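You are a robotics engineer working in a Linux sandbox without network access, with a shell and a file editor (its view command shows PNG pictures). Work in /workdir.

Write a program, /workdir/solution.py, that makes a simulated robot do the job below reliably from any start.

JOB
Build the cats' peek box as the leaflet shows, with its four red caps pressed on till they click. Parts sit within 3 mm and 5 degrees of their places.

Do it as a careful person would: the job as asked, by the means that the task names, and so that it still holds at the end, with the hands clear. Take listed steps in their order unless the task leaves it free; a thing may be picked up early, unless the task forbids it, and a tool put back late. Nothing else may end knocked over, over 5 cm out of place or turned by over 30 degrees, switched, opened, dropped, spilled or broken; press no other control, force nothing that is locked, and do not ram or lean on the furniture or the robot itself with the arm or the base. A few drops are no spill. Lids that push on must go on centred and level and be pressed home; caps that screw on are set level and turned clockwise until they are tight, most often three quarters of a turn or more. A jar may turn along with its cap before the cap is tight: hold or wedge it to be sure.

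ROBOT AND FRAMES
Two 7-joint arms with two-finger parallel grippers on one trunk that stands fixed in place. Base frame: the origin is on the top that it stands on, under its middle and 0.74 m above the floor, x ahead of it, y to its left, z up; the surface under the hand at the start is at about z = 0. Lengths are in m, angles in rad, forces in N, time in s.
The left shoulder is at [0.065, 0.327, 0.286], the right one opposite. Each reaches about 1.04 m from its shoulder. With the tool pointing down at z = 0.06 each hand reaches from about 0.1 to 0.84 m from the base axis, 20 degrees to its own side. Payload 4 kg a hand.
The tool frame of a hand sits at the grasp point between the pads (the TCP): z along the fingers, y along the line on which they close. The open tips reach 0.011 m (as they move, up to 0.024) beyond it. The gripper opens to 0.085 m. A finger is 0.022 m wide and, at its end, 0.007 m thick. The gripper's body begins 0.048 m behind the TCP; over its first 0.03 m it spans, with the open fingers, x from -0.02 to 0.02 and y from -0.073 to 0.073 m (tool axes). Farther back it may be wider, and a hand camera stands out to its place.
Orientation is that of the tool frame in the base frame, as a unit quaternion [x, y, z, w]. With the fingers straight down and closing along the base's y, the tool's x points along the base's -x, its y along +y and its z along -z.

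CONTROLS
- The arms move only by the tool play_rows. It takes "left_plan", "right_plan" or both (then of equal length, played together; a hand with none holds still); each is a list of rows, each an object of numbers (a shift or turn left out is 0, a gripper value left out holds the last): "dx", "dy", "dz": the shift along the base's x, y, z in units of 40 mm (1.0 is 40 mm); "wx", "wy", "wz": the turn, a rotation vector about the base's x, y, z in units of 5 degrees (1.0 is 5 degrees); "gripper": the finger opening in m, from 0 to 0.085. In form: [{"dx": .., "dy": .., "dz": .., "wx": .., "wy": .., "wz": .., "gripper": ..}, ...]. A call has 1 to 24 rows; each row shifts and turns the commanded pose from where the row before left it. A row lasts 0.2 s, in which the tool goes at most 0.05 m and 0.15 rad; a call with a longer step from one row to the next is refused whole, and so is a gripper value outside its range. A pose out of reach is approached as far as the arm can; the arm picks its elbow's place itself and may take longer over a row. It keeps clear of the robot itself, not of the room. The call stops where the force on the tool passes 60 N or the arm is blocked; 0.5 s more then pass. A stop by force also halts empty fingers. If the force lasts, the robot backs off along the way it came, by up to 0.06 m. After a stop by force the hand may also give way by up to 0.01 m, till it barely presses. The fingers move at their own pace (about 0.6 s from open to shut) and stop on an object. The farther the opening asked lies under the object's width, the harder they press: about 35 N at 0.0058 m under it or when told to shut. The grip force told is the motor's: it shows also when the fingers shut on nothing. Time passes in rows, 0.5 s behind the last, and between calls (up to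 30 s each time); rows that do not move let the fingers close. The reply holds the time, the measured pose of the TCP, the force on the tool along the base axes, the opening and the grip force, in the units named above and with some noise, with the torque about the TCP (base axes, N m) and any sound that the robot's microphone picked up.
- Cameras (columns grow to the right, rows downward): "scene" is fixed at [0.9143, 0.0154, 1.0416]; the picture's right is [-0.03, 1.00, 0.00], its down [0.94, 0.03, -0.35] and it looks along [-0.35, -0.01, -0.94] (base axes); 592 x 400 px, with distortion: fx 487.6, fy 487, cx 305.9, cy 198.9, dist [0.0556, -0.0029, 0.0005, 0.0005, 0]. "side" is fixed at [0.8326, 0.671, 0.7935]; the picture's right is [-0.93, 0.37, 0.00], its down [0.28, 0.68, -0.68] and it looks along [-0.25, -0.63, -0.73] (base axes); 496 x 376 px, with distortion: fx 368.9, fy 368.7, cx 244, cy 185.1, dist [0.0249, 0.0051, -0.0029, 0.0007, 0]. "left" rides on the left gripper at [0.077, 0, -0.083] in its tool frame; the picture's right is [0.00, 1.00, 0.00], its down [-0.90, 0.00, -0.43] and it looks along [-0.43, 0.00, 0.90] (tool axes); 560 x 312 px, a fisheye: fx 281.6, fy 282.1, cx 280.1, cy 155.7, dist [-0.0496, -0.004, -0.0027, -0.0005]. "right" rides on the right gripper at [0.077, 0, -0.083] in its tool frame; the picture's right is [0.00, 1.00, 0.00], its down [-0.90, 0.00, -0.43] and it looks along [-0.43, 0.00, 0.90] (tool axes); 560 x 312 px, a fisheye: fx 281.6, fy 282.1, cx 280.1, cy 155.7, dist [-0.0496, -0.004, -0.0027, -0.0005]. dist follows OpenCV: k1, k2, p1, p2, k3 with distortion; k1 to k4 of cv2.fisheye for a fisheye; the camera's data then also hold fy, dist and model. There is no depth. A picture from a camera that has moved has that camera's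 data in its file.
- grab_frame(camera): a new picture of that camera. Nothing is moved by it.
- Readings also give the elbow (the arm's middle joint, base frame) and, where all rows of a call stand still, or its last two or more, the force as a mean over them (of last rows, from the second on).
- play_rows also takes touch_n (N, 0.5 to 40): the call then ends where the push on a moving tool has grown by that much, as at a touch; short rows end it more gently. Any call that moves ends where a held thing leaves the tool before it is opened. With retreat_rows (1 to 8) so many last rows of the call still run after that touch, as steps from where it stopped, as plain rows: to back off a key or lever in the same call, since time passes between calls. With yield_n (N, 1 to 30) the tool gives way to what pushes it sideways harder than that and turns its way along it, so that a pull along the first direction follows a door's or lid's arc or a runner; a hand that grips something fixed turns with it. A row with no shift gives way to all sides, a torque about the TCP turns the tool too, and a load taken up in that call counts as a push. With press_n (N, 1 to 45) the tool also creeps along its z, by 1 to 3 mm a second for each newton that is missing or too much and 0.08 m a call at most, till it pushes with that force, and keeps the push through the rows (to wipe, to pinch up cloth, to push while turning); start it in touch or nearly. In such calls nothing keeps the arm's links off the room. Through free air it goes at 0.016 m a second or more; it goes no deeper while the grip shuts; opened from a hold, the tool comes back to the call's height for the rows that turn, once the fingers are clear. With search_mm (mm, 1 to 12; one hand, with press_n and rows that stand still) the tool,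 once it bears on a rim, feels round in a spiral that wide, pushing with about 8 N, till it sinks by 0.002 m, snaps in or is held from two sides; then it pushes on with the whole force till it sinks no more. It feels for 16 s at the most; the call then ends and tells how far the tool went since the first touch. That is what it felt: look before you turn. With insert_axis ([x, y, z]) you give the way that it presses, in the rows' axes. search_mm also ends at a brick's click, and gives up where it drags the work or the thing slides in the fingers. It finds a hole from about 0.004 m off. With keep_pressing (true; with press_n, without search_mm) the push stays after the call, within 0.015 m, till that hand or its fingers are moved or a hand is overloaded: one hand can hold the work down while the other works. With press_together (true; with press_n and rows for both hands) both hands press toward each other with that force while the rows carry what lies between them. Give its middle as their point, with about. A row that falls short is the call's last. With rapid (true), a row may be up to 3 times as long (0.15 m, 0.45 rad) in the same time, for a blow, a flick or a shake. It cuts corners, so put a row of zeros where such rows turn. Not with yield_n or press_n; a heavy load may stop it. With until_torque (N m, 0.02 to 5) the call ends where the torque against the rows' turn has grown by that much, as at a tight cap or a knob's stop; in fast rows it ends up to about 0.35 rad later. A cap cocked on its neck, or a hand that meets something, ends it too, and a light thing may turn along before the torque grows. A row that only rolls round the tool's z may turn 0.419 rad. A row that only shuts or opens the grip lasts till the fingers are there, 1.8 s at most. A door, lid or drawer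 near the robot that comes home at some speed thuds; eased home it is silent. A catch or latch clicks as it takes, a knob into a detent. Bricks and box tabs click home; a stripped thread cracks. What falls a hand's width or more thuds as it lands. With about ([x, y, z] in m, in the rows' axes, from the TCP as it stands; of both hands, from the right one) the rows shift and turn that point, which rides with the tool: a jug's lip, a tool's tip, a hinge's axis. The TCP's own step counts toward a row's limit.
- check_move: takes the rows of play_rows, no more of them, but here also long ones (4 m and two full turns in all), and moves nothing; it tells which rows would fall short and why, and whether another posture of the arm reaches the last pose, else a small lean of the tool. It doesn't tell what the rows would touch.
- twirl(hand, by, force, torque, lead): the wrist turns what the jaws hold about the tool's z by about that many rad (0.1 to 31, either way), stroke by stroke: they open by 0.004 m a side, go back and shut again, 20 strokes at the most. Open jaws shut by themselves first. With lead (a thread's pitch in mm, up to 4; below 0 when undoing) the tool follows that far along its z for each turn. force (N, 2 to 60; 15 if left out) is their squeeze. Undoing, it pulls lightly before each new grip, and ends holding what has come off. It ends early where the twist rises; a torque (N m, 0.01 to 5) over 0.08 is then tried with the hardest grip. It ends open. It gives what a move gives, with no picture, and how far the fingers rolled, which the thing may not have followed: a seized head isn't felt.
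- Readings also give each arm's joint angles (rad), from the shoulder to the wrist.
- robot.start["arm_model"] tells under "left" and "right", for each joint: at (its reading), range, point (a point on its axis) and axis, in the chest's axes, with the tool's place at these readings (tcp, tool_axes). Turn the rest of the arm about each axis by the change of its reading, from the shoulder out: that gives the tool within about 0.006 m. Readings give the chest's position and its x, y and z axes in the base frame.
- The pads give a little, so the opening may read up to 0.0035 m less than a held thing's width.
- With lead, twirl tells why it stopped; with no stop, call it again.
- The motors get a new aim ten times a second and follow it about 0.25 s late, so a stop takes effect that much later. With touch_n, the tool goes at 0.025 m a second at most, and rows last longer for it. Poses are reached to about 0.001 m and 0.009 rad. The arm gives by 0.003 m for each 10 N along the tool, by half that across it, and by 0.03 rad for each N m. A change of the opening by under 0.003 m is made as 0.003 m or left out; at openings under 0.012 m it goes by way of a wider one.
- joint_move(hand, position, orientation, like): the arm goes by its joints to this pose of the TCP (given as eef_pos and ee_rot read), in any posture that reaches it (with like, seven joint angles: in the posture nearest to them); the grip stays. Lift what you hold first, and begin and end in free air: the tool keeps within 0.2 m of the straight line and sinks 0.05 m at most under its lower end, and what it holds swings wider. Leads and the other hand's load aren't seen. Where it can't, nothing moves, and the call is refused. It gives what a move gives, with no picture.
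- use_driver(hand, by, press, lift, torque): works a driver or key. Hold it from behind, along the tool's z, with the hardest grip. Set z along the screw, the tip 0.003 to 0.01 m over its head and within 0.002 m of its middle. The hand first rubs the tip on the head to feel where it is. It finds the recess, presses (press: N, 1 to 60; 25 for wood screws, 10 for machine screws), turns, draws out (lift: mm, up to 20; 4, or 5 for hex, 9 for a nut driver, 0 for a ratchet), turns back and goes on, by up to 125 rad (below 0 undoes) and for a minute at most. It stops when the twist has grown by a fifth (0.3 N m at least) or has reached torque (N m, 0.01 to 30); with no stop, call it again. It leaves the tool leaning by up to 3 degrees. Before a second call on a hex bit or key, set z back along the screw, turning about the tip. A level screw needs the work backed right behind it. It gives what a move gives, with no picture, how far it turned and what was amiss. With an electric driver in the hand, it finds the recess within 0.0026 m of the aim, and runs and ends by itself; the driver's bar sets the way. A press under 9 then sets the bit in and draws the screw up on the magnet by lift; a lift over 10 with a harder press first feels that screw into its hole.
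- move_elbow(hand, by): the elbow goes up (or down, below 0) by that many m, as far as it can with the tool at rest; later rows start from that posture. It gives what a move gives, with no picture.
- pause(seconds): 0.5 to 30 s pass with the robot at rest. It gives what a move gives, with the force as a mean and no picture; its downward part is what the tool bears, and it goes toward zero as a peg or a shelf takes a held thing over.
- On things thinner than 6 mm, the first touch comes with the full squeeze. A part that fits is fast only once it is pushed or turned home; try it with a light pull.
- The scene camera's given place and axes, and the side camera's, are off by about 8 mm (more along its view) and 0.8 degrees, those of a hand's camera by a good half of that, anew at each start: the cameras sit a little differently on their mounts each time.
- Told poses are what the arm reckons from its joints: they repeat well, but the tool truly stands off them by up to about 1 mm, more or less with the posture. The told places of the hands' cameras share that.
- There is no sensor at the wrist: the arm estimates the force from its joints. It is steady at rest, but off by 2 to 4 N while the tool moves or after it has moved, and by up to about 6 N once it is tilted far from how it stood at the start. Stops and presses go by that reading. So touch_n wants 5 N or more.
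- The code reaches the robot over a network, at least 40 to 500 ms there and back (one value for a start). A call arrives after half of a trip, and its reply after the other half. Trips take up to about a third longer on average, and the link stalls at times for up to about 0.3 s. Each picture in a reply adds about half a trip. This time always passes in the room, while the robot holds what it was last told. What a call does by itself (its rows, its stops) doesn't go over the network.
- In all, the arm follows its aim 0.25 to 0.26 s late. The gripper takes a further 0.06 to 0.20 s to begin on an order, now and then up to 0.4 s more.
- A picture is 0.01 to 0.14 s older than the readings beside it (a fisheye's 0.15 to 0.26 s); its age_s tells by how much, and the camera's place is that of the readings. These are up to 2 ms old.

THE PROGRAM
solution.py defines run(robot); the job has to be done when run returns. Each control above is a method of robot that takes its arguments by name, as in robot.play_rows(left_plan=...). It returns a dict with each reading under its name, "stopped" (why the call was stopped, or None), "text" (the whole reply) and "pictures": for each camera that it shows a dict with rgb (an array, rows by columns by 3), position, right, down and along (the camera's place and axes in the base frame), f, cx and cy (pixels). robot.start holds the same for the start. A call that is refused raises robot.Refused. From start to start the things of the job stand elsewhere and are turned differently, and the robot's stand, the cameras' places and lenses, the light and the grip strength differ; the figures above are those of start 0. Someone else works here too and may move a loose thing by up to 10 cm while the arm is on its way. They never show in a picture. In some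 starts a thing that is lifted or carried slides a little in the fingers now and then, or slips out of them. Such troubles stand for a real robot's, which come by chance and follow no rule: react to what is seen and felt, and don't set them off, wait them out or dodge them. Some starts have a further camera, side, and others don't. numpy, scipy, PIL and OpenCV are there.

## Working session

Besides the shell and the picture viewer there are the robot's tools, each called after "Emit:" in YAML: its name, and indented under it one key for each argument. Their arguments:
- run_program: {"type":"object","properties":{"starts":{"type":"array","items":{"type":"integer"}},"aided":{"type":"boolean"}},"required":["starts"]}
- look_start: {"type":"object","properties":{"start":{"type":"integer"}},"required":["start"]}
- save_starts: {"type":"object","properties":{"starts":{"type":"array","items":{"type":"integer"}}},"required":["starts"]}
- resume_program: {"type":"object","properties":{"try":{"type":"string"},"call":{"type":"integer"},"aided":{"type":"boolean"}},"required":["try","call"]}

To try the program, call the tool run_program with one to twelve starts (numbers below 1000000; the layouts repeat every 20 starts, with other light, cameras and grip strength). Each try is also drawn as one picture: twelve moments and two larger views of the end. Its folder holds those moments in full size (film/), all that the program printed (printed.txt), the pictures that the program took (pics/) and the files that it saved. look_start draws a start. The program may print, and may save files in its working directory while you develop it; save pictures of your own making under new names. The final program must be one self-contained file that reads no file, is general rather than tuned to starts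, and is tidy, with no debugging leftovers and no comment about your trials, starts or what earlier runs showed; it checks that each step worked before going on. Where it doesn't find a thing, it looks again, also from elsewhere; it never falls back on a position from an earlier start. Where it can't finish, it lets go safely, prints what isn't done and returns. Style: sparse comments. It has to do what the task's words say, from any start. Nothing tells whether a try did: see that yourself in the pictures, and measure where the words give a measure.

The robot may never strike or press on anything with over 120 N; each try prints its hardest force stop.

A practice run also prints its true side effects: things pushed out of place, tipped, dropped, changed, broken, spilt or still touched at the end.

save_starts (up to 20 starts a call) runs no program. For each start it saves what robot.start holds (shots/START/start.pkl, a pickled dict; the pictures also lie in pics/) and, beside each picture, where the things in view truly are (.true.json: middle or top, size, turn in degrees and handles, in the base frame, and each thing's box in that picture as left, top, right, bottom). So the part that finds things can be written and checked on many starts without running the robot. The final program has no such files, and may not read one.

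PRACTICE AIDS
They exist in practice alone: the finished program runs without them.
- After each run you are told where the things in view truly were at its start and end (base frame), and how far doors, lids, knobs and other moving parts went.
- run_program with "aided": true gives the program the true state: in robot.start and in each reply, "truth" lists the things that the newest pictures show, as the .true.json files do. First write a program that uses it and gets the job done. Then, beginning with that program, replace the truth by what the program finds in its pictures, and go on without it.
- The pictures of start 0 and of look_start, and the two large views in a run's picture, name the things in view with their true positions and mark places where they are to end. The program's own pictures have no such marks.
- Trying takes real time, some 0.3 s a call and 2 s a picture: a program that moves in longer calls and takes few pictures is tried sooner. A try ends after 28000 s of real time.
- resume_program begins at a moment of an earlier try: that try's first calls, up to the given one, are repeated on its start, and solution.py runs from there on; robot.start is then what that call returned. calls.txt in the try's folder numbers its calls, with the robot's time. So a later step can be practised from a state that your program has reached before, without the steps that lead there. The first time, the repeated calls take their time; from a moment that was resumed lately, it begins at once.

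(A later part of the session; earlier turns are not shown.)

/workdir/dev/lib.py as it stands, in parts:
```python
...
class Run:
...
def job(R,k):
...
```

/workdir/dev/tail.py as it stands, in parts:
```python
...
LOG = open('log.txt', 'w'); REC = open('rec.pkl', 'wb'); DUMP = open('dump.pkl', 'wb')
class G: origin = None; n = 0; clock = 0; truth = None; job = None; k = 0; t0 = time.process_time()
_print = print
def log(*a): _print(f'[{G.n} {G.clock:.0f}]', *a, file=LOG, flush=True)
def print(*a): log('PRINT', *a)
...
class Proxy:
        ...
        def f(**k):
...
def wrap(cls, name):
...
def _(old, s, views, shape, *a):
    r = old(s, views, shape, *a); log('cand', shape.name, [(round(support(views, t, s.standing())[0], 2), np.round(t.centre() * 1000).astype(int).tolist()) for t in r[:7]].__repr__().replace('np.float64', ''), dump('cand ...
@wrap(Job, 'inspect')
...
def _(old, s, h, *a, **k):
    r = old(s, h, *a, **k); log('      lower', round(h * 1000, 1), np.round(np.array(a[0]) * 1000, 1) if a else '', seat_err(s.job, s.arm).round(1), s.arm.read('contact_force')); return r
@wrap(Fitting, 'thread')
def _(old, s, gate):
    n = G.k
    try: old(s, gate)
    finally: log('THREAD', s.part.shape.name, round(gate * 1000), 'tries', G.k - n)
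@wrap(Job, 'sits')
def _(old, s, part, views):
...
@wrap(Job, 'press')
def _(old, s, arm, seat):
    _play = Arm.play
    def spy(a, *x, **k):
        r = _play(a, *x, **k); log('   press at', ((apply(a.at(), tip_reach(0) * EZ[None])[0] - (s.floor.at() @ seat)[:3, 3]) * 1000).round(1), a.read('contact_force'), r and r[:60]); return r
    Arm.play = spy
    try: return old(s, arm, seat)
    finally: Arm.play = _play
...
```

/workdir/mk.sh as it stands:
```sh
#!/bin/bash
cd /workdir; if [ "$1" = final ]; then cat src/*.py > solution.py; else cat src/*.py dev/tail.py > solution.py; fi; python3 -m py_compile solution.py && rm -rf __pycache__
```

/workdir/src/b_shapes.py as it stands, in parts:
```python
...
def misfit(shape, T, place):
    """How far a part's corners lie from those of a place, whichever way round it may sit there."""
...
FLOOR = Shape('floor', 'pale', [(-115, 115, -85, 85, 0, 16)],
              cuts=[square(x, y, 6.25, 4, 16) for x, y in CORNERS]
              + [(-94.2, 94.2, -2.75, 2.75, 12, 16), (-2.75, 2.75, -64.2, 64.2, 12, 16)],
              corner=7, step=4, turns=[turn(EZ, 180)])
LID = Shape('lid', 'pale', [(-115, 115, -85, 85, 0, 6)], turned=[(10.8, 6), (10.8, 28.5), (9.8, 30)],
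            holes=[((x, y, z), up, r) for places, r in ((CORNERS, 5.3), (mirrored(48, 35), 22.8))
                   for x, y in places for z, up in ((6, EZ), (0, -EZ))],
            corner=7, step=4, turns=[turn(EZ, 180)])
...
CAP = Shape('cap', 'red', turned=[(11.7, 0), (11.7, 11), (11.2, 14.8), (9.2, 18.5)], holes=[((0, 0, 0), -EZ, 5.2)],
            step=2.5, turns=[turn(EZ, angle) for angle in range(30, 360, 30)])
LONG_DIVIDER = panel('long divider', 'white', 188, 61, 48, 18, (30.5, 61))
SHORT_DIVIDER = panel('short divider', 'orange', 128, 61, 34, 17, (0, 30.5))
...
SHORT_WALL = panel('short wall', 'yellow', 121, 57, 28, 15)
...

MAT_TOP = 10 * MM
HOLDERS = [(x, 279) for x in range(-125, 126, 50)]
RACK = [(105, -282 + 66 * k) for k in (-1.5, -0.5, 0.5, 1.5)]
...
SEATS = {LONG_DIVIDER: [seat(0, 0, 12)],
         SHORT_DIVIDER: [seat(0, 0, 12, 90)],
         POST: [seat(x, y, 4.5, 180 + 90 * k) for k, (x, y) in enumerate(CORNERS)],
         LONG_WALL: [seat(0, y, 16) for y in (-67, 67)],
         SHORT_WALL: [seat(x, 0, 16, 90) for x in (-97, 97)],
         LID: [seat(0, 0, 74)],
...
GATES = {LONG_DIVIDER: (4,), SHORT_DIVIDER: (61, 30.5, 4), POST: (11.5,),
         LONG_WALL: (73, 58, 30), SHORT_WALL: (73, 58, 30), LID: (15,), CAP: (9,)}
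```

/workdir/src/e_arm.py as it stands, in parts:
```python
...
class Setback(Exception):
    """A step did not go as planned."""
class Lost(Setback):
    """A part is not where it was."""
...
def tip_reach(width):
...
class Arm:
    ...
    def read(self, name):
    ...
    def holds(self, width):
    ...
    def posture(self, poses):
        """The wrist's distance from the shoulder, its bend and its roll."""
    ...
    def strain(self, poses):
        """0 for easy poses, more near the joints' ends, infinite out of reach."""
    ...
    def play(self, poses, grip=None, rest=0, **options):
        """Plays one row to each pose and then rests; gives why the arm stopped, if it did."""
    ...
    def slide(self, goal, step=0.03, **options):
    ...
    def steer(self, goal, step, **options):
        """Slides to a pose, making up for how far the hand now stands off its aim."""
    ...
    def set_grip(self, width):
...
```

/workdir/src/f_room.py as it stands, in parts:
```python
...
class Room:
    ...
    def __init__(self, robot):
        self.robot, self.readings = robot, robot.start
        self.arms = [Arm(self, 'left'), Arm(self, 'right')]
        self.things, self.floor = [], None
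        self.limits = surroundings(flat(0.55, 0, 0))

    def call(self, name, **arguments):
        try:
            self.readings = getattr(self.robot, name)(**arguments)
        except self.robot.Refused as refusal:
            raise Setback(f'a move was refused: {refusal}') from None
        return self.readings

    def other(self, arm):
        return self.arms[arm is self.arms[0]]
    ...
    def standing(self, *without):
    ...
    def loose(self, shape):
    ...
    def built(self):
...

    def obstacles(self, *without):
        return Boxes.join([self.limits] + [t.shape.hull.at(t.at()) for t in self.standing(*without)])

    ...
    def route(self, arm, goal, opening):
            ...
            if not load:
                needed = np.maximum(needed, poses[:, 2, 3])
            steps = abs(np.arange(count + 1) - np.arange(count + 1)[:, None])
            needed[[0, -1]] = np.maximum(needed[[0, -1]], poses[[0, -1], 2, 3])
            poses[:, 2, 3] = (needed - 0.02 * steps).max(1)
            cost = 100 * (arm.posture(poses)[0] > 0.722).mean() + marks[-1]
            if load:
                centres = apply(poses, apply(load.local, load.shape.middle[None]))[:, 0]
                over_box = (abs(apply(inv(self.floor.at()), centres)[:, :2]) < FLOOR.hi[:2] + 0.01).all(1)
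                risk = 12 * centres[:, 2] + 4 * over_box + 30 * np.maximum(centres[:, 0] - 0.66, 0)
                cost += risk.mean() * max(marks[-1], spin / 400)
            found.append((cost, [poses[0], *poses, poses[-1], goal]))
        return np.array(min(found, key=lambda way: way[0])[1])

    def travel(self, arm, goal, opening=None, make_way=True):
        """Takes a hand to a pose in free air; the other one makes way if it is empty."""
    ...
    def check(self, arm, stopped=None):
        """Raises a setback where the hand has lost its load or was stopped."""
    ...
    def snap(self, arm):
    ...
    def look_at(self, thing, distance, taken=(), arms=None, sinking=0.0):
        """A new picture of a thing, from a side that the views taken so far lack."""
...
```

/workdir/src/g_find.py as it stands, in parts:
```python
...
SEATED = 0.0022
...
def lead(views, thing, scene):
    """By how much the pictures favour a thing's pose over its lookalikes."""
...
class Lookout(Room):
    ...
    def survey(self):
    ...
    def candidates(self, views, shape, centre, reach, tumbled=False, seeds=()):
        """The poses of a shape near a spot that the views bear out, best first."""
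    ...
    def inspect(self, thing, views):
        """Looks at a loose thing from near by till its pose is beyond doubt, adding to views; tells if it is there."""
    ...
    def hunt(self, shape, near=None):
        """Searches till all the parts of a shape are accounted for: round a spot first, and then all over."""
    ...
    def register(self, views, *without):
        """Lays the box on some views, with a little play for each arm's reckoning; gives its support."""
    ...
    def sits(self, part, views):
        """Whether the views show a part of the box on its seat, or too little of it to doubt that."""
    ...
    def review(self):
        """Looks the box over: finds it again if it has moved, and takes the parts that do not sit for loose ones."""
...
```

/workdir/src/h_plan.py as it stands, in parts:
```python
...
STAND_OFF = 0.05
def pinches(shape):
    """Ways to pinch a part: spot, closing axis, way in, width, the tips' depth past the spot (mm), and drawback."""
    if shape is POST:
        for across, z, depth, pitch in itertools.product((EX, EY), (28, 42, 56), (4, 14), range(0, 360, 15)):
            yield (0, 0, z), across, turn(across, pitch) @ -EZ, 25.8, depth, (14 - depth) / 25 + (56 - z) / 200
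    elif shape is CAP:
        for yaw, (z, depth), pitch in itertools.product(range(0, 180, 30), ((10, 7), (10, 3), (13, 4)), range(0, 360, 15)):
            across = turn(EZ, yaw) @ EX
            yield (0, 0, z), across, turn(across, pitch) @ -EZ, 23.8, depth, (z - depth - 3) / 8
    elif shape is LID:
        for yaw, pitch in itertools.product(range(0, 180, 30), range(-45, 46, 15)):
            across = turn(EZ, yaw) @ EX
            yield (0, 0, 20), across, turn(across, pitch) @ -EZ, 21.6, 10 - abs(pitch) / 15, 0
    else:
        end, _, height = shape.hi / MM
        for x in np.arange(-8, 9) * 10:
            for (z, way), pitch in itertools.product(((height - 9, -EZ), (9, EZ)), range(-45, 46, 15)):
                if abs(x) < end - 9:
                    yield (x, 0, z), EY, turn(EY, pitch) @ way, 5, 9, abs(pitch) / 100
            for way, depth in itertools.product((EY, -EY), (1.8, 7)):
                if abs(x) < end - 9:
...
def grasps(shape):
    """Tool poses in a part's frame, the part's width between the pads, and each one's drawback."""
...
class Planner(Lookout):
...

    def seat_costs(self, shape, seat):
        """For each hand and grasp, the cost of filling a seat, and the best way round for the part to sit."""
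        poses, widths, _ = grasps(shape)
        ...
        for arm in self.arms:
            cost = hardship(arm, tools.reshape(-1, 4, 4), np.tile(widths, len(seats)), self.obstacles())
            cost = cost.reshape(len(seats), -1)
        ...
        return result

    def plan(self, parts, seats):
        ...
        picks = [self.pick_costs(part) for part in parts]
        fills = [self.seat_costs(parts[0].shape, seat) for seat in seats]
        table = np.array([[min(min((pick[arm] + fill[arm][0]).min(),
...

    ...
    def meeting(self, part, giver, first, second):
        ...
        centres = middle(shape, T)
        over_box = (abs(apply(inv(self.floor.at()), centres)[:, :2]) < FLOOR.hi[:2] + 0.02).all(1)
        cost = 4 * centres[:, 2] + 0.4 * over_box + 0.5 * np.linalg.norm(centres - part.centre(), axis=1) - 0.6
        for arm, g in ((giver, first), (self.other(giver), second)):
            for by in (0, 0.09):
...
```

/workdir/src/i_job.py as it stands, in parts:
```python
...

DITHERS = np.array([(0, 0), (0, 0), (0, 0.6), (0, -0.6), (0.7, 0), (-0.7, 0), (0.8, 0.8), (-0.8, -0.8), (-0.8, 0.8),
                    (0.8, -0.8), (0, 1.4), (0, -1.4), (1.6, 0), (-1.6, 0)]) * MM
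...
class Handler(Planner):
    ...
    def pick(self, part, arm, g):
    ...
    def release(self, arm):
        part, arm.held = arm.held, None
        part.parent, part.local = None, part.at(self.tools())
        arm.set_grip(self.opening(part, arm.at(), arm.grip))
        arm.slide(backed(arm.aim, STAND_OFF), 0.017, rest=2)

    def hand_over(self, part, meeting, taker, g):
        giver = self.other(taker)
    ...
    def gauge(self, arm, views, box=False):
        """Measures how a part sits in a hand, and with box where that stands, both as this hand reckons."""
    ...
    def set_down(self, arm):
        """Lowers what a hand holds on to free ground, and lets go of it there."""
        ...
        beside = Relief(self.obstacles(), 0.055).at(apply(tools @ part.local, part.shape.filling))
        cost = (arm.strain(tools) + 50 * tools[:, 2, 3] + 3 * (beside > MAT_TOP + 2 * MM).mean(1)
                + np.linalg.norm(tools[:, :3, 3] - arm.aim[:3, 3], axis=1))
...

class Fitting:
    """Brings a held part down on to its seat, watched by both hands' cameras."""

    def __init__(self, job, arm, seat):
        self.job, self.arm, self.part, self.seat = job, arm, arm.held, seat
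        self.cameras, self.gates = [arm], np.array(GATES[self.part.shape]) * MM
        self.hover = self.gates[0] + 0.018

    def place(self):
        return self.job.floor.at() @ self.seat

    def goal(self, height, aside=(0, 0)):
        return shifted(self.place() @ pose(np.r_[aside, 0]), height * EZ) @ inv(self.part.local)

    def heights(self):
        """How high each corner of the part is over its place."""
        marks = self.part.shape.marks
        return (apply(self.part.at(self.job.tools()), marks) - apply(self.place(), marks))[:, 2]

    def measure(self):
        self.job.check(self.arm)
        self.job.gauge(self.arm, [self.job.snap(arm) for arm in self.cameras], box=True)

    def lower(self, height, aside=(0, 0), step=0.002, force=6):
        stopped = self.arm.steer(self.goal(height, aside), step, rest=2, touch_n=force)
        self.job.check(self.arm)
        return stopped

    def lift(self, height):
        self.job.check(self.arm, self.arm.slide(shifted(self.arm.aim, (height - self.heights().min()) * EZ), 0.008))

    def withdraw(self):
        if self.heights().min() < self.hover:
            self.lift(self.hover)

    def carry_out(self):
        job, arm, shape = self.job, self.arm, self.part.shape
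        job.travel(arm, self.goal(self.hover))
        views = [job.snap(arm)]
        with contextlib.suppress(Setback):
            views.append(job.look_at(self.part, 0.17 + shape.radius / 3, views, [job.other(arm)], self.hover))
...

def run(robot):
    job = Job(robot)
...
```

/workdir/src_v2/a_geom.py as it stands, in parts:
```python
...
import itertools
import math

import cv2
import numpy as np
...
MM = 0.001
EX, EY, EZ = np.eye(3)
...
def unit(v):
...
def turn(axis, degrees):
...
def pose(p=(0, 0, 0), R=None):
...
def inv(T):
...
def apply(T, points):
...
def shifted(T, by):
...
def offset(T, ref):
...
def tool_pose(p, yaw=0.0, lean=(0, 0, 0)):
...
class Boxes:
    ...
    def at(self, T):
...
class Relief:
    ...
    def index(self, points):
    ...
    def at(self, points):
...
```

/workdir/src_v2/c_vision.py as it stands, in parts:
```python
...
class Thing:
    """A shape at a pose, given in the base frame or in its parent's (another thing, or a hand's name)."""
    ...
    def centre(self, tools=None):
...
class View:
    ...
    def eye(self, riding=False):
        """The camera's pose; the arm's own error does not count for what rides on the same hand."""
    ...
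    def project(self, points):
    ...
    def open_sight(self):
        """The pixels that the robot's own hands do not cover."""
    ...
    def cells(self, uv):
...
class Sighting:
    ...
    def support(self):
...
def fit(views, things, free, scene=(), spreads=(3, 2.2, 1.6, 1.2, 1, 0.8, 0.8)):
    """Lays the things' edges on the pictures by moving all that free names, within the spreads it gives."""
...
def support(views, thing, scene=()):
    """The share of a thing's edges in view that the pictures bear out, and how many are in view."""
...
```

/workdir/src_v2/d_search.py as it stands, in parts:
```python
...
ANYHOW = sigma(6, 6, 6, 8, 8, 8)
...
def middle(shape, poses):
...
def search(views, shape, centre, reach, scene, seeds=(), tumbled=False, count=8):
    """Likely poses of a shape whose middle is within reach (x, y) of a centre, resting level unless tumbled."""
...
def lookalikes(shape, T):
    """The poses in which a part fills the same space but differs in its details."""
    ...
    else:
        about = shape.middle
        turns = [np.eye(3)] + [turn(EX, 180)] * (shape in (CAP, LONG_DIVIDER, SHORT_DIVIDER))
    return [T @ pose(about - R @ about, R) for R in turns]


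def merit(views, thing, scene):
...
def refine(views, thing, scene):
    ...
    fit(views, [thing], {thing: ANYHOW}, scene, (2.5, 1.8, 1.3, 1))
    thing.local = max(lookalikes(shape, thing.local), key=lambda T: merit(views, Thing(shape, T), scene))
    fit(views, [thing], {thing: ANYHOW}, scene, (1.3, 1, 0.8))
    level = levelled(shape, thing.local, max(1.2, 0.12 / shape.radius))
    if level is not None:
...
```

View /workdir/v.png

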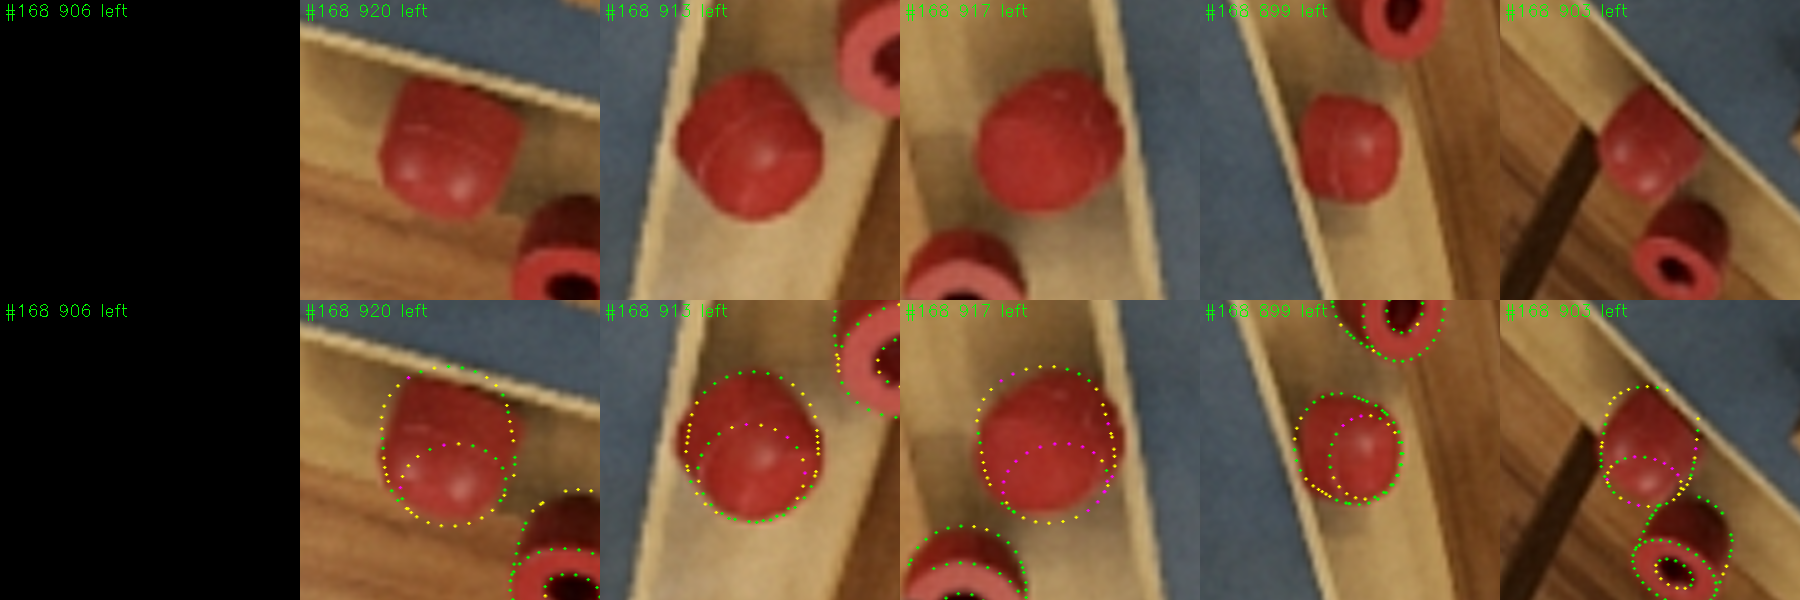

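```bash
cd /workdir && python3 - <<'E'
def sub(f,a,b):
    s=open(f).read(); assert s.count(a)==1,(f,a); open(f,'w').write(s.replace(a,b))
sub('src/d_search.py','''    else:
        about = shape.middle
        turns = [np.eye(3)] + [turn(EX, 180)] * (shape in (CAP, LONG_DIVIDER, SHORT_DIVIDER))
''','''    elif shape is CAP:
        about = shape.middle
        turns = [turn(EZ, 360 * k / count) @ turn(EX, 30 * ring)
                 for ring, count in enumerate((1, 6, 10, 12, 10, 6, 1)) for k in range(count)]
    else:
        about = shape.middle
        turns = [np.eye(3)] + [turn(EX, 180)] * (shape in (LONG_DIVIDER, SHORT_DIVIDER))
''')
sub('src/d_search.py','''    thing.local = max(lookalikes(shape, thing.local), key=lambda T: merit(views, Thing(shape, T), scene))
    fit(views, [thing], {thing: ANYHOW}, scene, (1.3, 1, 0.8))
''','''    if support(views, thing, scene)[0] < 0.35:
        return 0
    trials = sorted((Thing(shape, T) for T in lookalikes(shape, thing.local)), key=lambda t: -merit(views, t, scene))[:4]
    for trial in trials:
        fit(views, [trial], {trial: ANYHOW}, scene, (1.6, 1.3, 1, 0.8))
    thing.local = max(trials, key=lambda trial: merit(views, trial, scene)).local
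''')
E
cat > dev/c1.py <<'E'
exec(open('/workdir/dev/lib.py').read())
for run,ks,c in (('015_start229',(121,135,136,148,150,166,168),(712,185,14)),('015_start222',range(11,20),(712,343,14))):
  R=Run(run)
  for k in ks:
    if R.D[k]['tag'] not in('cand','inspect'): continue
    J,views=job(R,k); c3=np.array(c)*MM; J.things=[t for t in J.things if np.linalg.norm(t.centre()-c3)>0.015]
    vs=[v for v in views if v.open_sight()[v.cells(v.project(c3))] and np.linalg.norm(v.eye()[:3,3]-c3)<0.4]
    if len(vs)<2: continue
    t=time.time(); f=J.candidates(views,CAP,c3,(0.15,0.15),True)
    print(run,k,len(vs),[(round(support(views,t,J.standing())[0],2),(t.centre()*1000).round(1),round(np.degrees(np.arccos(t.local[2,2]))),round(lead(views,t,J.standing()))) for t in f[:3]],'%.1f'%(time.time()-t))
E
python3 dev/c1.py | sed 's/np.float64//g; s/array//g'
```

```text
015_start229 121 3 [] 4.7
015_start229 135 4 [((0.63), ([712.4, 184.3,  12.6]), 37, 11), ((0.56), ([712.2, 184.3,  11.8]), 31, 9)] 5.4
015_start229 136 4 [((0.69), ([712.8, 184.3,  13.1]), 33, 20), ((0.57), ([711.8, 184.5,  10.5]), 33, 12)] 4.7
015_start229 148 2 [((0.55), ([711.4, 186. ,  12.9]), 71, 5)] 5.0
015_start229 150 5 [((0.68), ([712.8, 184.4,  12.9]), 33, 23), ((0.56), ([711.5, 184.9,  10.9]), 168, 14)] 9.3
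015_start229 166 2 [((0.65), ([712.6, 184.5,  13.1]), 31, 7)] 5.7
015_start229 168 5 [((0.63), ([712.7, 184.5,  12.5]), 36, 14)] 7.8
015_start222 16 4 [((0.64), ([712.1, 343. ,  13.3]), 19, 11)] 4.7
015_start222 18 2 [((0.63), ([712.3, 343.8,  13.8]), 27, 3), ((0.61), ([710.9, 347.2,  15.5]), 61, 4), ((0.63), ([713.1, 340.3,  10.7]), 33, 3)] 5.7
```

```bash
cd /workdir && for s in 220 225 229; do grep -B3 "THREAD cap" runs/015_start$s/log.txt | grep -E "lower 4|gauge" | cut -c1-200 | sed 's/floor.*obs//' ; grep "press at" runs/015_start$s/log.txt | awk 'NR>0' | grep -E "stopped|4[0-9]\.[0-9]\] None" | cut -c1-75 | tr '\n' ' '; echo; done; grep -B2 "THREAD lid" -A6 runs/015_start225/log.txt | cut -c1-200
```

```text
[617 986]       lower 4.0 [0. 0.] [ 0.2  0.2  4.1 -0.1  0.1  0. ] [-1.5, -1.0, -0.1]
[619 986] gauge [0.55 0.58 0.77] inhand [-0.2  0.3  0.4  0.2 -0.9  0. ]  [-0.7 -0.9 -0.3] err [0.1 0.2 4.4 0.1 0.5 0. ] #135
[651 1039]       lower 4.0 [0. 0.] [ 0.3 -0.4  3.6 -0.1 -0.2 -0.2] [-0.7, -3.6, 0.3]
[653 1039] gauge [0.69 0.58 0.82] inhand [-0.1  0.3  0.6 -0.2 -0.4 -0. ]  [-0.4 -0.1 -0.2] err [ 0.4 -0.4  3.6  0.1 -0.2 -0.3] #141
[681 1079]       lower 4.0 [0. 0.] [-0.1  0.1  4.2  0.1 -0.   0.2] [-2.6, -2.3, -0.3]
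[683 1079] gauge [0.65 0.54 0.79] inhand [-0.1  0.2  0.3 -0.1 -0.1  0. ]  [-0.7  0.1 -0.7] err [-0.5  0.3  3.9  0.3  0.2  0.2] #147
[714 1127]       lower 4.0 [0. 0.] [-0.3 -0.   3.4  0.  -0.   0.2] [0.6, -1.7, -0.6]
[716 1127] gauge [0.6  0.57 0.8 ] inhand [-1.   0.2  1.3 -0.1 -5.8 -0.1]  [ 0.2 -1.3 -0.4] err [-0.4 -0.3  3.4 -0.2 -0.3  0.1] #153
[626 1001]    press at [ 0.8 -0.2 21.8] [-2.5, -2.8, 0.3] stopped in row 8  [627 1003]    press at [ 2.3 -2.7 20.2] [-9.2, 3.8, 44.8] None [658 1048]    press at [ 0.4  0.2 21.5] [-1.5, -1.9, -0.4] stopped in row 8 [659 1050]    press at [ 2.2 -0.4 20. ] [-11.5, 1.3, 45.7] None [688 1088]    press at [ 0.3 -0.2 21.2] [-2.1, -2.8, -0.1] stopped in row 8 [689 1090]    press at [ 5.7 -1.  19.9] [-9.7, 1.0, 44.8] None [721 1136]    press at [ 0.5  0.4 22.3] [1.2, -1.3, -1.7] stopped in row 8  [722 1138]    press at [ 4.6  2.2 20.7] [-8.2, -7.4, 44.5] None 
[593 1016]       lower 4.0 [0. 0.] [ 0.3  0.   5.7 -0.3  0.   0.1] [-3.1, 0.7, 2.6]
[595 1016] gauge [0.65 0.52 0.69] inhand [-0.5  0.3  1.  -0.1 -0.4 -0. ]  [ 0.9  0.2 -0.5] err [ 0.6  0.4  5.5 -0.1  0.1  0.1] #119
[627 1075]       lower 4.0 [0. 0.] [0.4 0.2 7.  0.  0.1 0.1] [-1.1, -2.0, 5.6]
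[629 1075] gauge [0.72 0.57 0.74] inhand [-0.4  0.1  0.6  0.2  0.2  0. ]  [-0.1 -0.4  0.7] err [0.2 0.2 6.5 0.2 0.2 0.1] #125
[661 1136]       lower 4.0 [0. 0.] [-0.4  0.   4.2  0.2  0.1  0.4] [-0.5, -0.4, -1.3]
[663 1136] gauge [0.62 0.51 0.82] inhand [-0.3  0.3  0.3 -0.3 -0.3  0. ]  [ 1.5  0.8 -0.5] err [-0.2  0.1  3.7  0.1 -0.   0.3] #131
[692 1186]       lower 4.0 [0. 0.] [-0.5  0.1  3.4  0.   0.1  0.2] [-0.3, -1.4, -0.8]
[694 1186] gauge [0.61 0.47 0.79] inhand [-1.   0.3 -0.3  0.5 -9.3  0.2]  [-0.3 -0.4 -1.3] err [-0.7  0.3  3.5  0.3 -0.2  0.2] #137
[600 1026]    press at [ 0.4 -0.2 21.2] [-2.7, -1.6, -1.5] stopped in row 8 [601 1029]    press at [ 1.9 -4.2 19.8] [-9.0, 9.1, 45.1] None [634 1085]    press at [ 0.4 -0.1 21.3] [0.1, 0.0, 0.7] stopped in row 8 (r [635 1088]    press at [ 3.6  1.2 20. ] [-7.6, -5.9, 44.0] None [668 1146]    press at [-0.4 -0.4 21.4] [-2.4, 0.6, 0.2] stopped in row 8 ( [669 1148]    press at [ 1.4 -1.8 20. ] [-9.9, 7.1, 43.1] None [699 1196]    press at [ 0.2 -0.4 21.6] [-2.6, 0.3, -2.1] stopped in row 8  [700 1198]    press at [ 4.6 -1.2 20. ] [-9.9, 5.4, 44.7] None 
[844 1593]       lower 4.0 [0. 0.] [ 0.2  0.4  6.9 -0.3 -0.1  0.2] [-0.5, -1.3, 1.9]
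[846 1593] gauge [0.7  0.57 0.76] inhand [-0.4  0.1  0.7 -1.2  0.3 -0. ]  [ 0.  -0.4  0.3] err [ 0.3  0.3  6.3 -0.  -0.5  0.2] #159
[970 1848]       lower 4.0 [0. 0.] [ 0.1  0.1  6.1 -0.1  0.1 -0. ] [-0.6, -0.6, 5.8]
[972 1848] gauge [0.67 0.64 0.77] inhand [-0.2  0.1  0.3 -0.1  0.4  0. ]  [-0.4 -0.3  0.4] err [ 0.2 -0.2  6.2 -0.1 -0.  -0.1] #176
[1082 2085]       lower 4.0 [0. 0.] [ 0.1 -0.1  3.9  0.2  0.2 -0.1] [0.0, 0.7, 0.1]
[1084 2085] gauge [0.54 0.53 0.79] inhand [-0.8  0.2  0.4 -0.1 -0.2  0.1]  [ 0.7 -0.1  0.1] err [ 0.1 -0.4  3.9  0.1 -0.1 -0.1] #190
[1134 2186]       lower 4.0 [0. 0.] [ 0.2  0.   4.   0.2  0.3 -0.3] [-0.2, 0.1, 2.0]
[1136 2186] gauge [0.63 0.54 0.76] inhand [-0.4  0.1  1.1 -0.1  0.1 -0. ]  [-0.4 -0.2 -0. ] err [-0.2 -0.   4.   0.4  0.2 -0.2] #199
[851 1603]    press at [ 0.3 -0.3 21.7] [0.0, 0.0, 1.8] stopped in row 8 (r [852 1606]    press at [ 1.5  0.4 20.1] [-7.8, -6.3, 45.8] None [977 1859]    press at [ 0.7  0.6 22.1] [-0.8, 0.2, 1.7] stopped in row 8 ( [978 1862]    press at [ 4.3  1.8 20.8] [-7.7, -5.1, 44.7] None [1092 2104]    press at [ 0.1  0.2 22.1] [0.6, 1.6, 1.9] stopped in row 8 ( [1093 2107]    press at [ 4.9 -0.5 20.5] [-5.8, 5.6, 45.2] None [1141 2196]    press at [-0.2  0.9 21.9] [-0.6, -0.7, 1.2] stopped in row 7 [1142 2199]    press at [ 1.4  3.4 20.3] [-6.8, -8.3, 43.6] None 
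[539 916]       lower 10.0 [0. 0.] [ 0.3 -0.1 10.5 -0.4  0.  -0.2] [-1.3, 0.5, -2.0]
[541 916] gauge [0.7  0.85 0.71] inhand [-0.3  0.1 -0.1 -0.2 -0.1  0.1] floor [ 0.5 -0.2 -0.2 -0. ] obs [ 0.  -0.1  0.5] err [ 0.  -0.  10.7 -0.3  0.3 -0.2] #108
[541 916] THREAD lid 15 tries 1
[542 919]     play_rows stopped in row 6 (right hand): touch
[542 919]       lower -3.0  [-0.3 -0.1  0.2  0.1  0.  -0.2] [0.6, -0.2, -0.2]
[544 919] gauge [0.68 0.84 0.68] inhand [-0.4  0.1 -0.1 -0.3 -0.3  0.1] floor [-0.6 -0.2  0.4 -0.1] obs [0.3 0.  0.7] err [ 0.3  0.1 -0.2 -0.2 -0.  -0.2] #109
[548 924] register 0.67 [ 0.1 -0.3  0.   0. ]
[548 924] sits lid True [ 0.5  0.6 -0.6 -0.2  0.1 -0.1] misfit 1.5 [  0.75 613.41] lead 314 true[-0.3  0.3 -0.1] yaw-90.0 tilt0 #110
[548 924] == add cap #111
```

```bash
cd /workdir && python3 - <<'E'
def sub(f,a,b):
    s=open(f).read(); assert s.count(a)==1,(f,a); open(f,'w').write(s.replace(a,b))
sub('src/b_shapes.py',"LONG_WALL: (73, 58, 30), SHORT_WALL: (73, 58, 30)","LONG_WALL: (73, 58), SHORT_WALL: (73, 58)")
sub('src/h_plan.py',"def seat_costs(self, shape, seat):","def seat_costs(self, shape, seat, obstacles):")
sub('src/h_plan.py',"np.tile(widths, len(seats)), self.obstacles())","np.tile(widths, len(seats)), obstacles)")
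sub('src/h_plan.py',"fills = [self.seat_costs(parts[0].shape, seat) for seat in seats]","fills = [self.seat_costs(parts[0].shape, seat, self.obstacles(*parts)) for seat in seats]")
sub('src/h_plan.py',"""        over_box = (abs(apply(inv(self.floor.at()), centres)[:, :2]) < FLOOR.hi[:2] + 0.02).all(1)
        cost = 4 * centres[:, 2] + 0.4 * over_box + 0.5 * np.linalg.norm(centres - part.centre(), axis=1) - 0.6
""","""        cost = (4 * centres[:, 2] + 0.4 * self.over_box(centres, 0.02)
                + 0.5 * np.linalg.norm(centres - part.centre(), axis=1) - 0.6)
""")
sub('src/f_room.py',"""                over_box = (abs(apply(inv(self.floor.at()), centres)[:, :2]) < FLOOR.hi[:2] + 0.01).all(1)
                risk = 12 * centres[:, 2] + 4 * over_box + 30 * np.maximum(centres[:, 0] - 0.66, 0)
""","""                risk = 12 * centres[:, 2] + 4 * self.over_box(centres, 0.01) + 30 * np.maximum(centres[:, 0] - 0.66, 0)
""")
sub('src/f_room.py',"""    def obstacles(self""","""    def over_box(self, points, margin=0.0):
        return (abs(apply(inv(self.floor.at()), points)[:, :2]) < FLOOR.hi[:2] + margin).all(1)

    def obstacles(self""")
sub('src/f_room.py',"""        self.things, self.floor = [], None
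""","""        self.things, self.floor, self.clicks = [], None, 0
""")
sub('src/f_room.py',"""        return self.readings

""","""        self.clicks += bool(re.search(r'heard:.*(snap|click)', self.readings['text']))
        return self.readings

""")
sub('src/a_geom.py',"import math\n","import math\nimport re\n")
s=open('src/i_job.py').read()
s=s.replace('''        part.parent, part.local = None, part.at(self.tools())
        arm.set_grip(self.opening''','''        part.parent, part.local = None, part.at(self.tools())
        if arm.grip < 0.008:
            # A panel on its edge tips easily: it comes to rest between barely open fingers first.
            arm.play([], 0.008, rest=5)
        arm.set_grip(self.opening''')
s=s.replace('''        cost = (arm.strain(tools) + 50 * tools[:, 2, 3] + 3 * (beside''','''        within_reach = arm.posture(np.array([tool_pose(spot * (1, 1, 0)) for spot in tools[:, :3, 3]]))[0] > 0.36
        cost = (arm.strain(tools) + 50 * tools[:, 2, 3] - 5 * within_reach + 3 * (beside''')
a=s.index('class Fitting:'); b=s.index('def run(robot)')
s=s[:a]+'''class Fitting:
    """Brings a held part down on to its seat, watched by both hands' cameras."""

    def __init__(self, job, arm, seat):
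        self.job, self.arm, self.part, self.seat = job, arm, arm.held, seat
        self.cameras, self.gates = [arm], np.array(GATES[self.part.shape]) * MM
        self.hover, self.aside, self.dithers = self.gates[0] + 0.018, np.zeros(2), itertools.cycle(DITHERS)

    def place(self):
        return self.job.floor.at() @ self.seat

    def goal(self, height):
        return shifted(self.place() @ pose(np.r_[self.aside, 0]), height * EZ) @ inv(self.part.local)

    def heights(self):
        """How high each corner of the part is over its place."""
        marks = self.part.shape.marks
        return (apply(self.part.at(self.job.tools()), marks) - apply(self.place(), marks))[:, 2]

    def measure(self):
        self.job.check(self.arm)
        self.job.gauge(self.arm, [self.job.snap(arm) for arm in self.cameras], box=True)

    def lower(self, height, step, force=6):
        stopped = self.arm.steer(self.goal(height), step, rest=2, touch_n=force)
        self.job.check(self.arm)
        return stopped

    def lift(self, height):
        rise = max(height - self.heights().min(), 0)
        self.job.check(self.arm, self.arm.slide(shifted(self.arm.aim, rise * EZ), 0.005))

    def carry_out(self):
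        job, arm, shape = self.job, self.arm, self.part.shape
        self.cameras, self.aside = [arm], np.zeros(2)
        job.travel(arm, self.goal(self.hover))
        views = [job.snap(arm)]
        with contextlib.suppress(Setback):
            views.append(job.look_at(self.part, 0.17 + shape.radius / 3, views, [job.other(arm)], self.hover))
            self.cameras.append(job.other(arm))
        job.check(arm)
        job.gauge(arm, views, box=True)
        self.lower(self.gates[0] + 0.009, 0.005)
        self.measure()
        for gate in self.gates:
            self.thread(gate)
        if shape is not CAP:
            self.send_home()

    def thread(self, gate):
        """Passes a height where the part has to thread in; where it catches, lifts it out and aims anew."""
        stages = np.arange(gate - 0.007, 0.004, -0.014) if gate == self.gates[-1] else []
        for _ in range(5):
            for over, step in ((0.006, 0.004), (0.0025, 0.003)):
                if self.heights().mean() > gate + over + MM:
                    self.lower(gate + over, step)
            if all(self.sinks(height, gate) for height in [max(gate - 0.007, -MM), *stages[1:]]):
                return
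            heights = self.heights()
            self.aside = next(self.dithers)
            if np.ptp(heights) > 0.002:
                self.aside = self.aside - 0.5 * MM * unit((heights - heights.mean()) @ self.part.shape.marks[:, :2])
            self.lift(gate + 0.006)
            self.measure()
        raise Setback(f'the {self.part.shape.name} does not go in')

    def sinks(self, height, gate):
        """Lowers the part, and tells whether all of it came along."""
        cap = self.part.shape is CAP
        self.lower(height, 0.002 if height > gate - 0.01 else 0.004, 10 if cap else 6)
        self.measure()
        height = max(height, 0)
        return self.heights().max() < (gate - 1.4 * MM if cap else height + min(0.45 * (gate - height), 3.2 * MM))

    def send_home(self):
        for force in (6, 10, 16):
            if self.heights().max() > 0.0012:
                self.lower(-0.0003 * force, 0.003, force)
                self.measure()
            if np.ptp(self.heights()) > 0.006:
                break
        if self.heights().mean() > 0.003:
            raise Setback(f'the {self.part.shape.name} does not go home')


# ---------------------------------------------------------------- the job

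class Job(Handler):
    def __init__(self, robot):
        super().__init__(robot)
        self.known, self.clicked = set(), set()

    def open_seats(self, shape):
        taken = [middle(shape, t.local) for t in self.built() if t.shape is shape]
        return [s for s in SEATS[shape] if all(np.linalg.norm(middle(shape, s) - spot) > 0.02 for spot in taken)]

    def undone(self):
        return [shape for shape in SEATS if self.open_seats(shape)]

    def unpressed(self):
        return [t for t in self.built() if t.shape is CAP and t not in self.clicked]

    def build(self):
        self.survey()
        setbacks, lost, doubtful = 0, None, False
        while (self.undone() or self.unpressed() or doubtful) and setbacks < 8:
            try:
                for arm in self.arms:
                    if arm.held:
                        self.set_down(arm)
                if doubtful:
                    self.review()
                if lost:
                    self.hunt(lost.shape, lost.near)
                lost, doubtful = None, False
                if self.unpressed():
                    self.press(self.unpressed()[0])
                elif self.undone():
                    shape = self.undone()[0]
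                    self.add(shape)
                    doubtful = shape in (SHORT_WALL, LID) and not self.open_seats(shape)
                setbacks = 0
            except Setback as setback:
                print('Setback:', setback)
                self.known.clear()
                setbacks, doubtful = setbacks + 1, True
                lost = setback if isinstance(setback, Lost) else lost

    def add(self, shape):
        """Fits one more part of a shape."""
        if not self.loose(shape):
            self.hunt(shape)
        views = []
        for part in self.loose(shape):
            if part not in self.known and not self.inspect(part, views):
                self.things.remove(part)
                raise Lost(shape, part.centre())
            self.known.add(part)
            for seat in self.open_seats(shape):
                if misfit(shape, part.local, self.floor.at() @ seat) < SEATED:
                    part.parent, part.local = self.floor, seat
                    return
        parts = self.loose(shape)
        if not parts:
            raise Setback(f'no {shape.name} is to be found')
        plan = self.plan([t for t in parts if self.over_box(t.centre()[None])] or parts, self.open_seats(shape))
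        part, (arm, g), clicks = plan.part, plan.holds[0], self.clicks
        with self.attempt(arm, part.local @ grasps(shape)[0][g]):
            self.pick(part, arm, g)
            if plan.meeting is not None:
                self.hand_over(part, plan.meeting, *plan.holds[1])
        arm = plan.holds[-1][0]
        with self.attempt(arm, self.floor.at() @ plan.seat @ inv(part.local)):
            self.fit_in(arm, plan.seat)
        self.release(arm)
        if self.clicks > clicks:
            self.clicked.add(part)
        self.confirm(part, plan.seat)

    def fit_in(self, arm, seat):
        """Seats a held part; after a setback the box is looked over, and if it is whole the part is tried again."""
        fitting, count = Fitting(self, arm, seat), len(self.built())
        for tries_left in (2, 1, 0):
            try:
                return fitting.carry_out()
            except Setback as setback:
                if not (arm.held and tries_left):
                    raise
                print('Setback:', setback)
            fitting.lift(fitting.hover)
            self.review()
            if len(self.built()) < count:
                raise Setback('the box has come apart')

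    @contextlib.contextmanager
    def attempt(self, arm, tool):
        """Notes a hand's pose where it leads to a setback, so that the next plan prefers another."""
        try:
            yield
        except Setback as setback:
            if not isinstance(setback, Lost):
                arm.failures.append(tool)
            raise

    def confirm(self, part, seat):
        views = [self.snap(arm) for arm in self.arms]
        part.parent, part.local = self.floor, seat
        self.register(views, part)
        if not self.sits(part, views):
            part.parent, part.local = None, part.at()
            self.known.discard(part)

    def press(self, cap):
        """Presses a cap home with the shut fingertips, harder if no click is heard."""
        crown = apply(cap.at(), CAP_HEIGHT * EZ[None])[0]
        tools = np.array([tool_pose(crown + tip_reach(0) * EZ, yaw) for yaw in range(0, 360, 30)])
        options = [(strain + np.linalg.norm(offset(T, arm.aim) * (3, 3, 3, 0.3, 0.3, 0.3)), arm, T)
                   for arm in self.arms for strain, T in zip(arm.strain(shifted(tools, 0.03 * EZ)), tools)]
        _, arm, goal = min(options, key=lambda option: option[0])
        self.travel(arm, shifted(goal, 0.025 * EZ), 0)
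        clicks = self.clicks
        arm.steer(shifted(goal, -0.003 * EZ), 0.004, touch_n=6)
        on_pin = -0.0025 < arm.at()[2, 3] - goal[2, 3] < 0.008
        for force in (25, 45) * on_pin:
            if self.clicks == clicks:
                arm.play([], rest=10, press_n=force, insert_axis=[0, 0, -1])
        if on_pin and self.clicks == clicks:
            arm.slide(shifted(arm.at(), -0.017 * EZ), 0.0015, rest=3)
        home = self.clicks > clicks or on_pin and arm.at()[2, 3] < goal[2, 3] + 0.8 * MM
        arm.slide(shifted(arm.aim, STAND_OFF * EZ), 0.01, rest=2)
        arm.set_grip(0.045)
        if not home:
            raise Setback('a cap did not click')
        self.clicked.add(cap)


'''+s[b:]
s=s.replace('''DITHERS = np.array([(0, 0), (0, 0), (0, 0.6)''','''DITHERS = np.array([(0, 0), (0, 0.6)''')
open('src/i_job.py','w').write(s)
sub('src/b_shapes.py',"MAT_TOP = 10 * MM\n","MAT_TOP, CAP_HEIGHT = 10 * MM, 20 * MM\n")
t=open('dev/tail.py').read()
t=t.replace("np.round(np.array(a[0]) * 1000, 1) if a else ''","np.round(s.aside * 1000, 1)")
t=t.replace("def _(old, s, arm, seat):\n    _play = Arm.play","def _(old, s, cap):\n    _play = Arm.play; seat = cap.local")
t=t.replace("try: return old(s, arm, seat)","try: return old(s, cap)")
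t=t.replace('''    n = G.k
    try: old(s, gate)
    finally: log('THREAD', s.part.shape.name, round(gate * 1000), 'tries', G.k - n)''','''    n = G.lifts
    try: old(s, gate)
    finally: log('THREAD', s.part.shape.name, round(gate * 1000), 'tries', G.lifts - n + 1)
@wrap(Fitting, 'lift')
def _(old, s, h): G.lifts += 1; log('      lift', s.heights()[::4] * 1000); old(s, h)''').replace("class G: ","class G: lifts = 0; ")
open('dev/tail.py','w').write(t)
E
grep -n "seat_costs" dev/*.py; ./mk.sh; grep -h "heard" runs/015*/log.txt | sed 's/.*heard/heard/' | sort | uniq -c
```

```text
dev/w1.py:9:      P,W,C=grasps(shape); c,ss=J.seat_costs(shape,seat)[arm]; g=(c+C+3*leaning(P)).argmin()
     12 heard: snap
```

```bash
cd /workdir && python3 - <<'E'
s=open('src/i_job.py').read()
a=s.index('    def build(self):'); b=s.index('    def add(self')
s=s[:a]+'''    def progress(self):
        return len(self.built()) + len(self.clicked)

    def build(self):
        """Takes step after step, till the box is done or a dozen in a row have brought it no further."""
        self.survey()
        best, stalls, lost, doubtful = 0, 0, None, False
        while (self.undone() or self.unpressed()) and stalls < 12:
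            try:
                for arm in self.arms:
                    if arm.held:
                        self.set_down(arm)
                if doubtful:
                    self.review()
                if lost:
                    self.hunt(lost.shape, lost.near)
                lost, doubtful = None, False
                if self.unpressed():
                    self.press(self.unpressed()[0])
                else:
                    self.add(self.undone()[0])
            except Setback as setback:
                print('Setback:', setback)
                self.known.clear()
                lost, doubtful = setback if isinstance(setback, Lost) else lost, True
            stalls += 1
            if self.progress() > best:
                best, stalls = self.progress(), 0
                # What the lid and the caps will shut in is looked over once more before they go on.
                doubtful |= any(self.undone()[:1] == [s] and len(self.loose(s)) >= len(self.open_seats(s)) == len(SEATS[s])
                                for s in (LID, CAP))

'''+s[b:]
s=s.replace('''                doubtful |= any(self.undone()[:1] == [s] and len(self.loose(s)) >= len(self.open_seats(s)) == len(SEATS[s])
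                                for s in (LID, CAP))
''','''                doubtful |= self.built()[-1].shape in (SHORT_WALL, LID) and self.undone()[0] in (LID, CAP)
''') if False else s
s=s.replace('''                doubtful |= any(self.undone()[:1] == [s] and len(self.loose(s)) >= len(self.open_seats(s)) == len(SEATS[s])
                                for s in (LID, CAP))
''','''                doubtful |= any(self.undone()[:1] == [s] and len(self.open_seats(s)) == len(SEATS[s]) for s in (LID, CAP))
''')
open('src/i_job.py','w').write(s)
E
./mk.sh; cat > dev/sum.sh <<'E'
#!/bin/bash
# sum.sh RUN : one line per start
for d in /workdir/runs/$1*; do echo "${d##*/}: $(grep -E "THREAD|PRINT|END|== (hand|set|hunt)|Error|REFUSED|False" $d/log.txt | grep -v "tries 1$" | sed -E 's/PRINT //; s/Setback: //; s/ \[-? ?[0-9. -]+\]//g; s/^\[([0-9]+) [0-9]+\]/\1/' | cut -c1-70 | head -${2:-24} | tr '\n' '|')"; done
E
chmod +x dev/sum.sh; (for i in $(seq 400); do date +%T; free -m | sed -n 2p; ps aux --sort=-rss | head -3 | cut -c1-150; sleep 20; done > /tmp/mon.txt 2>&1 &)
```

```text
(no output)
```

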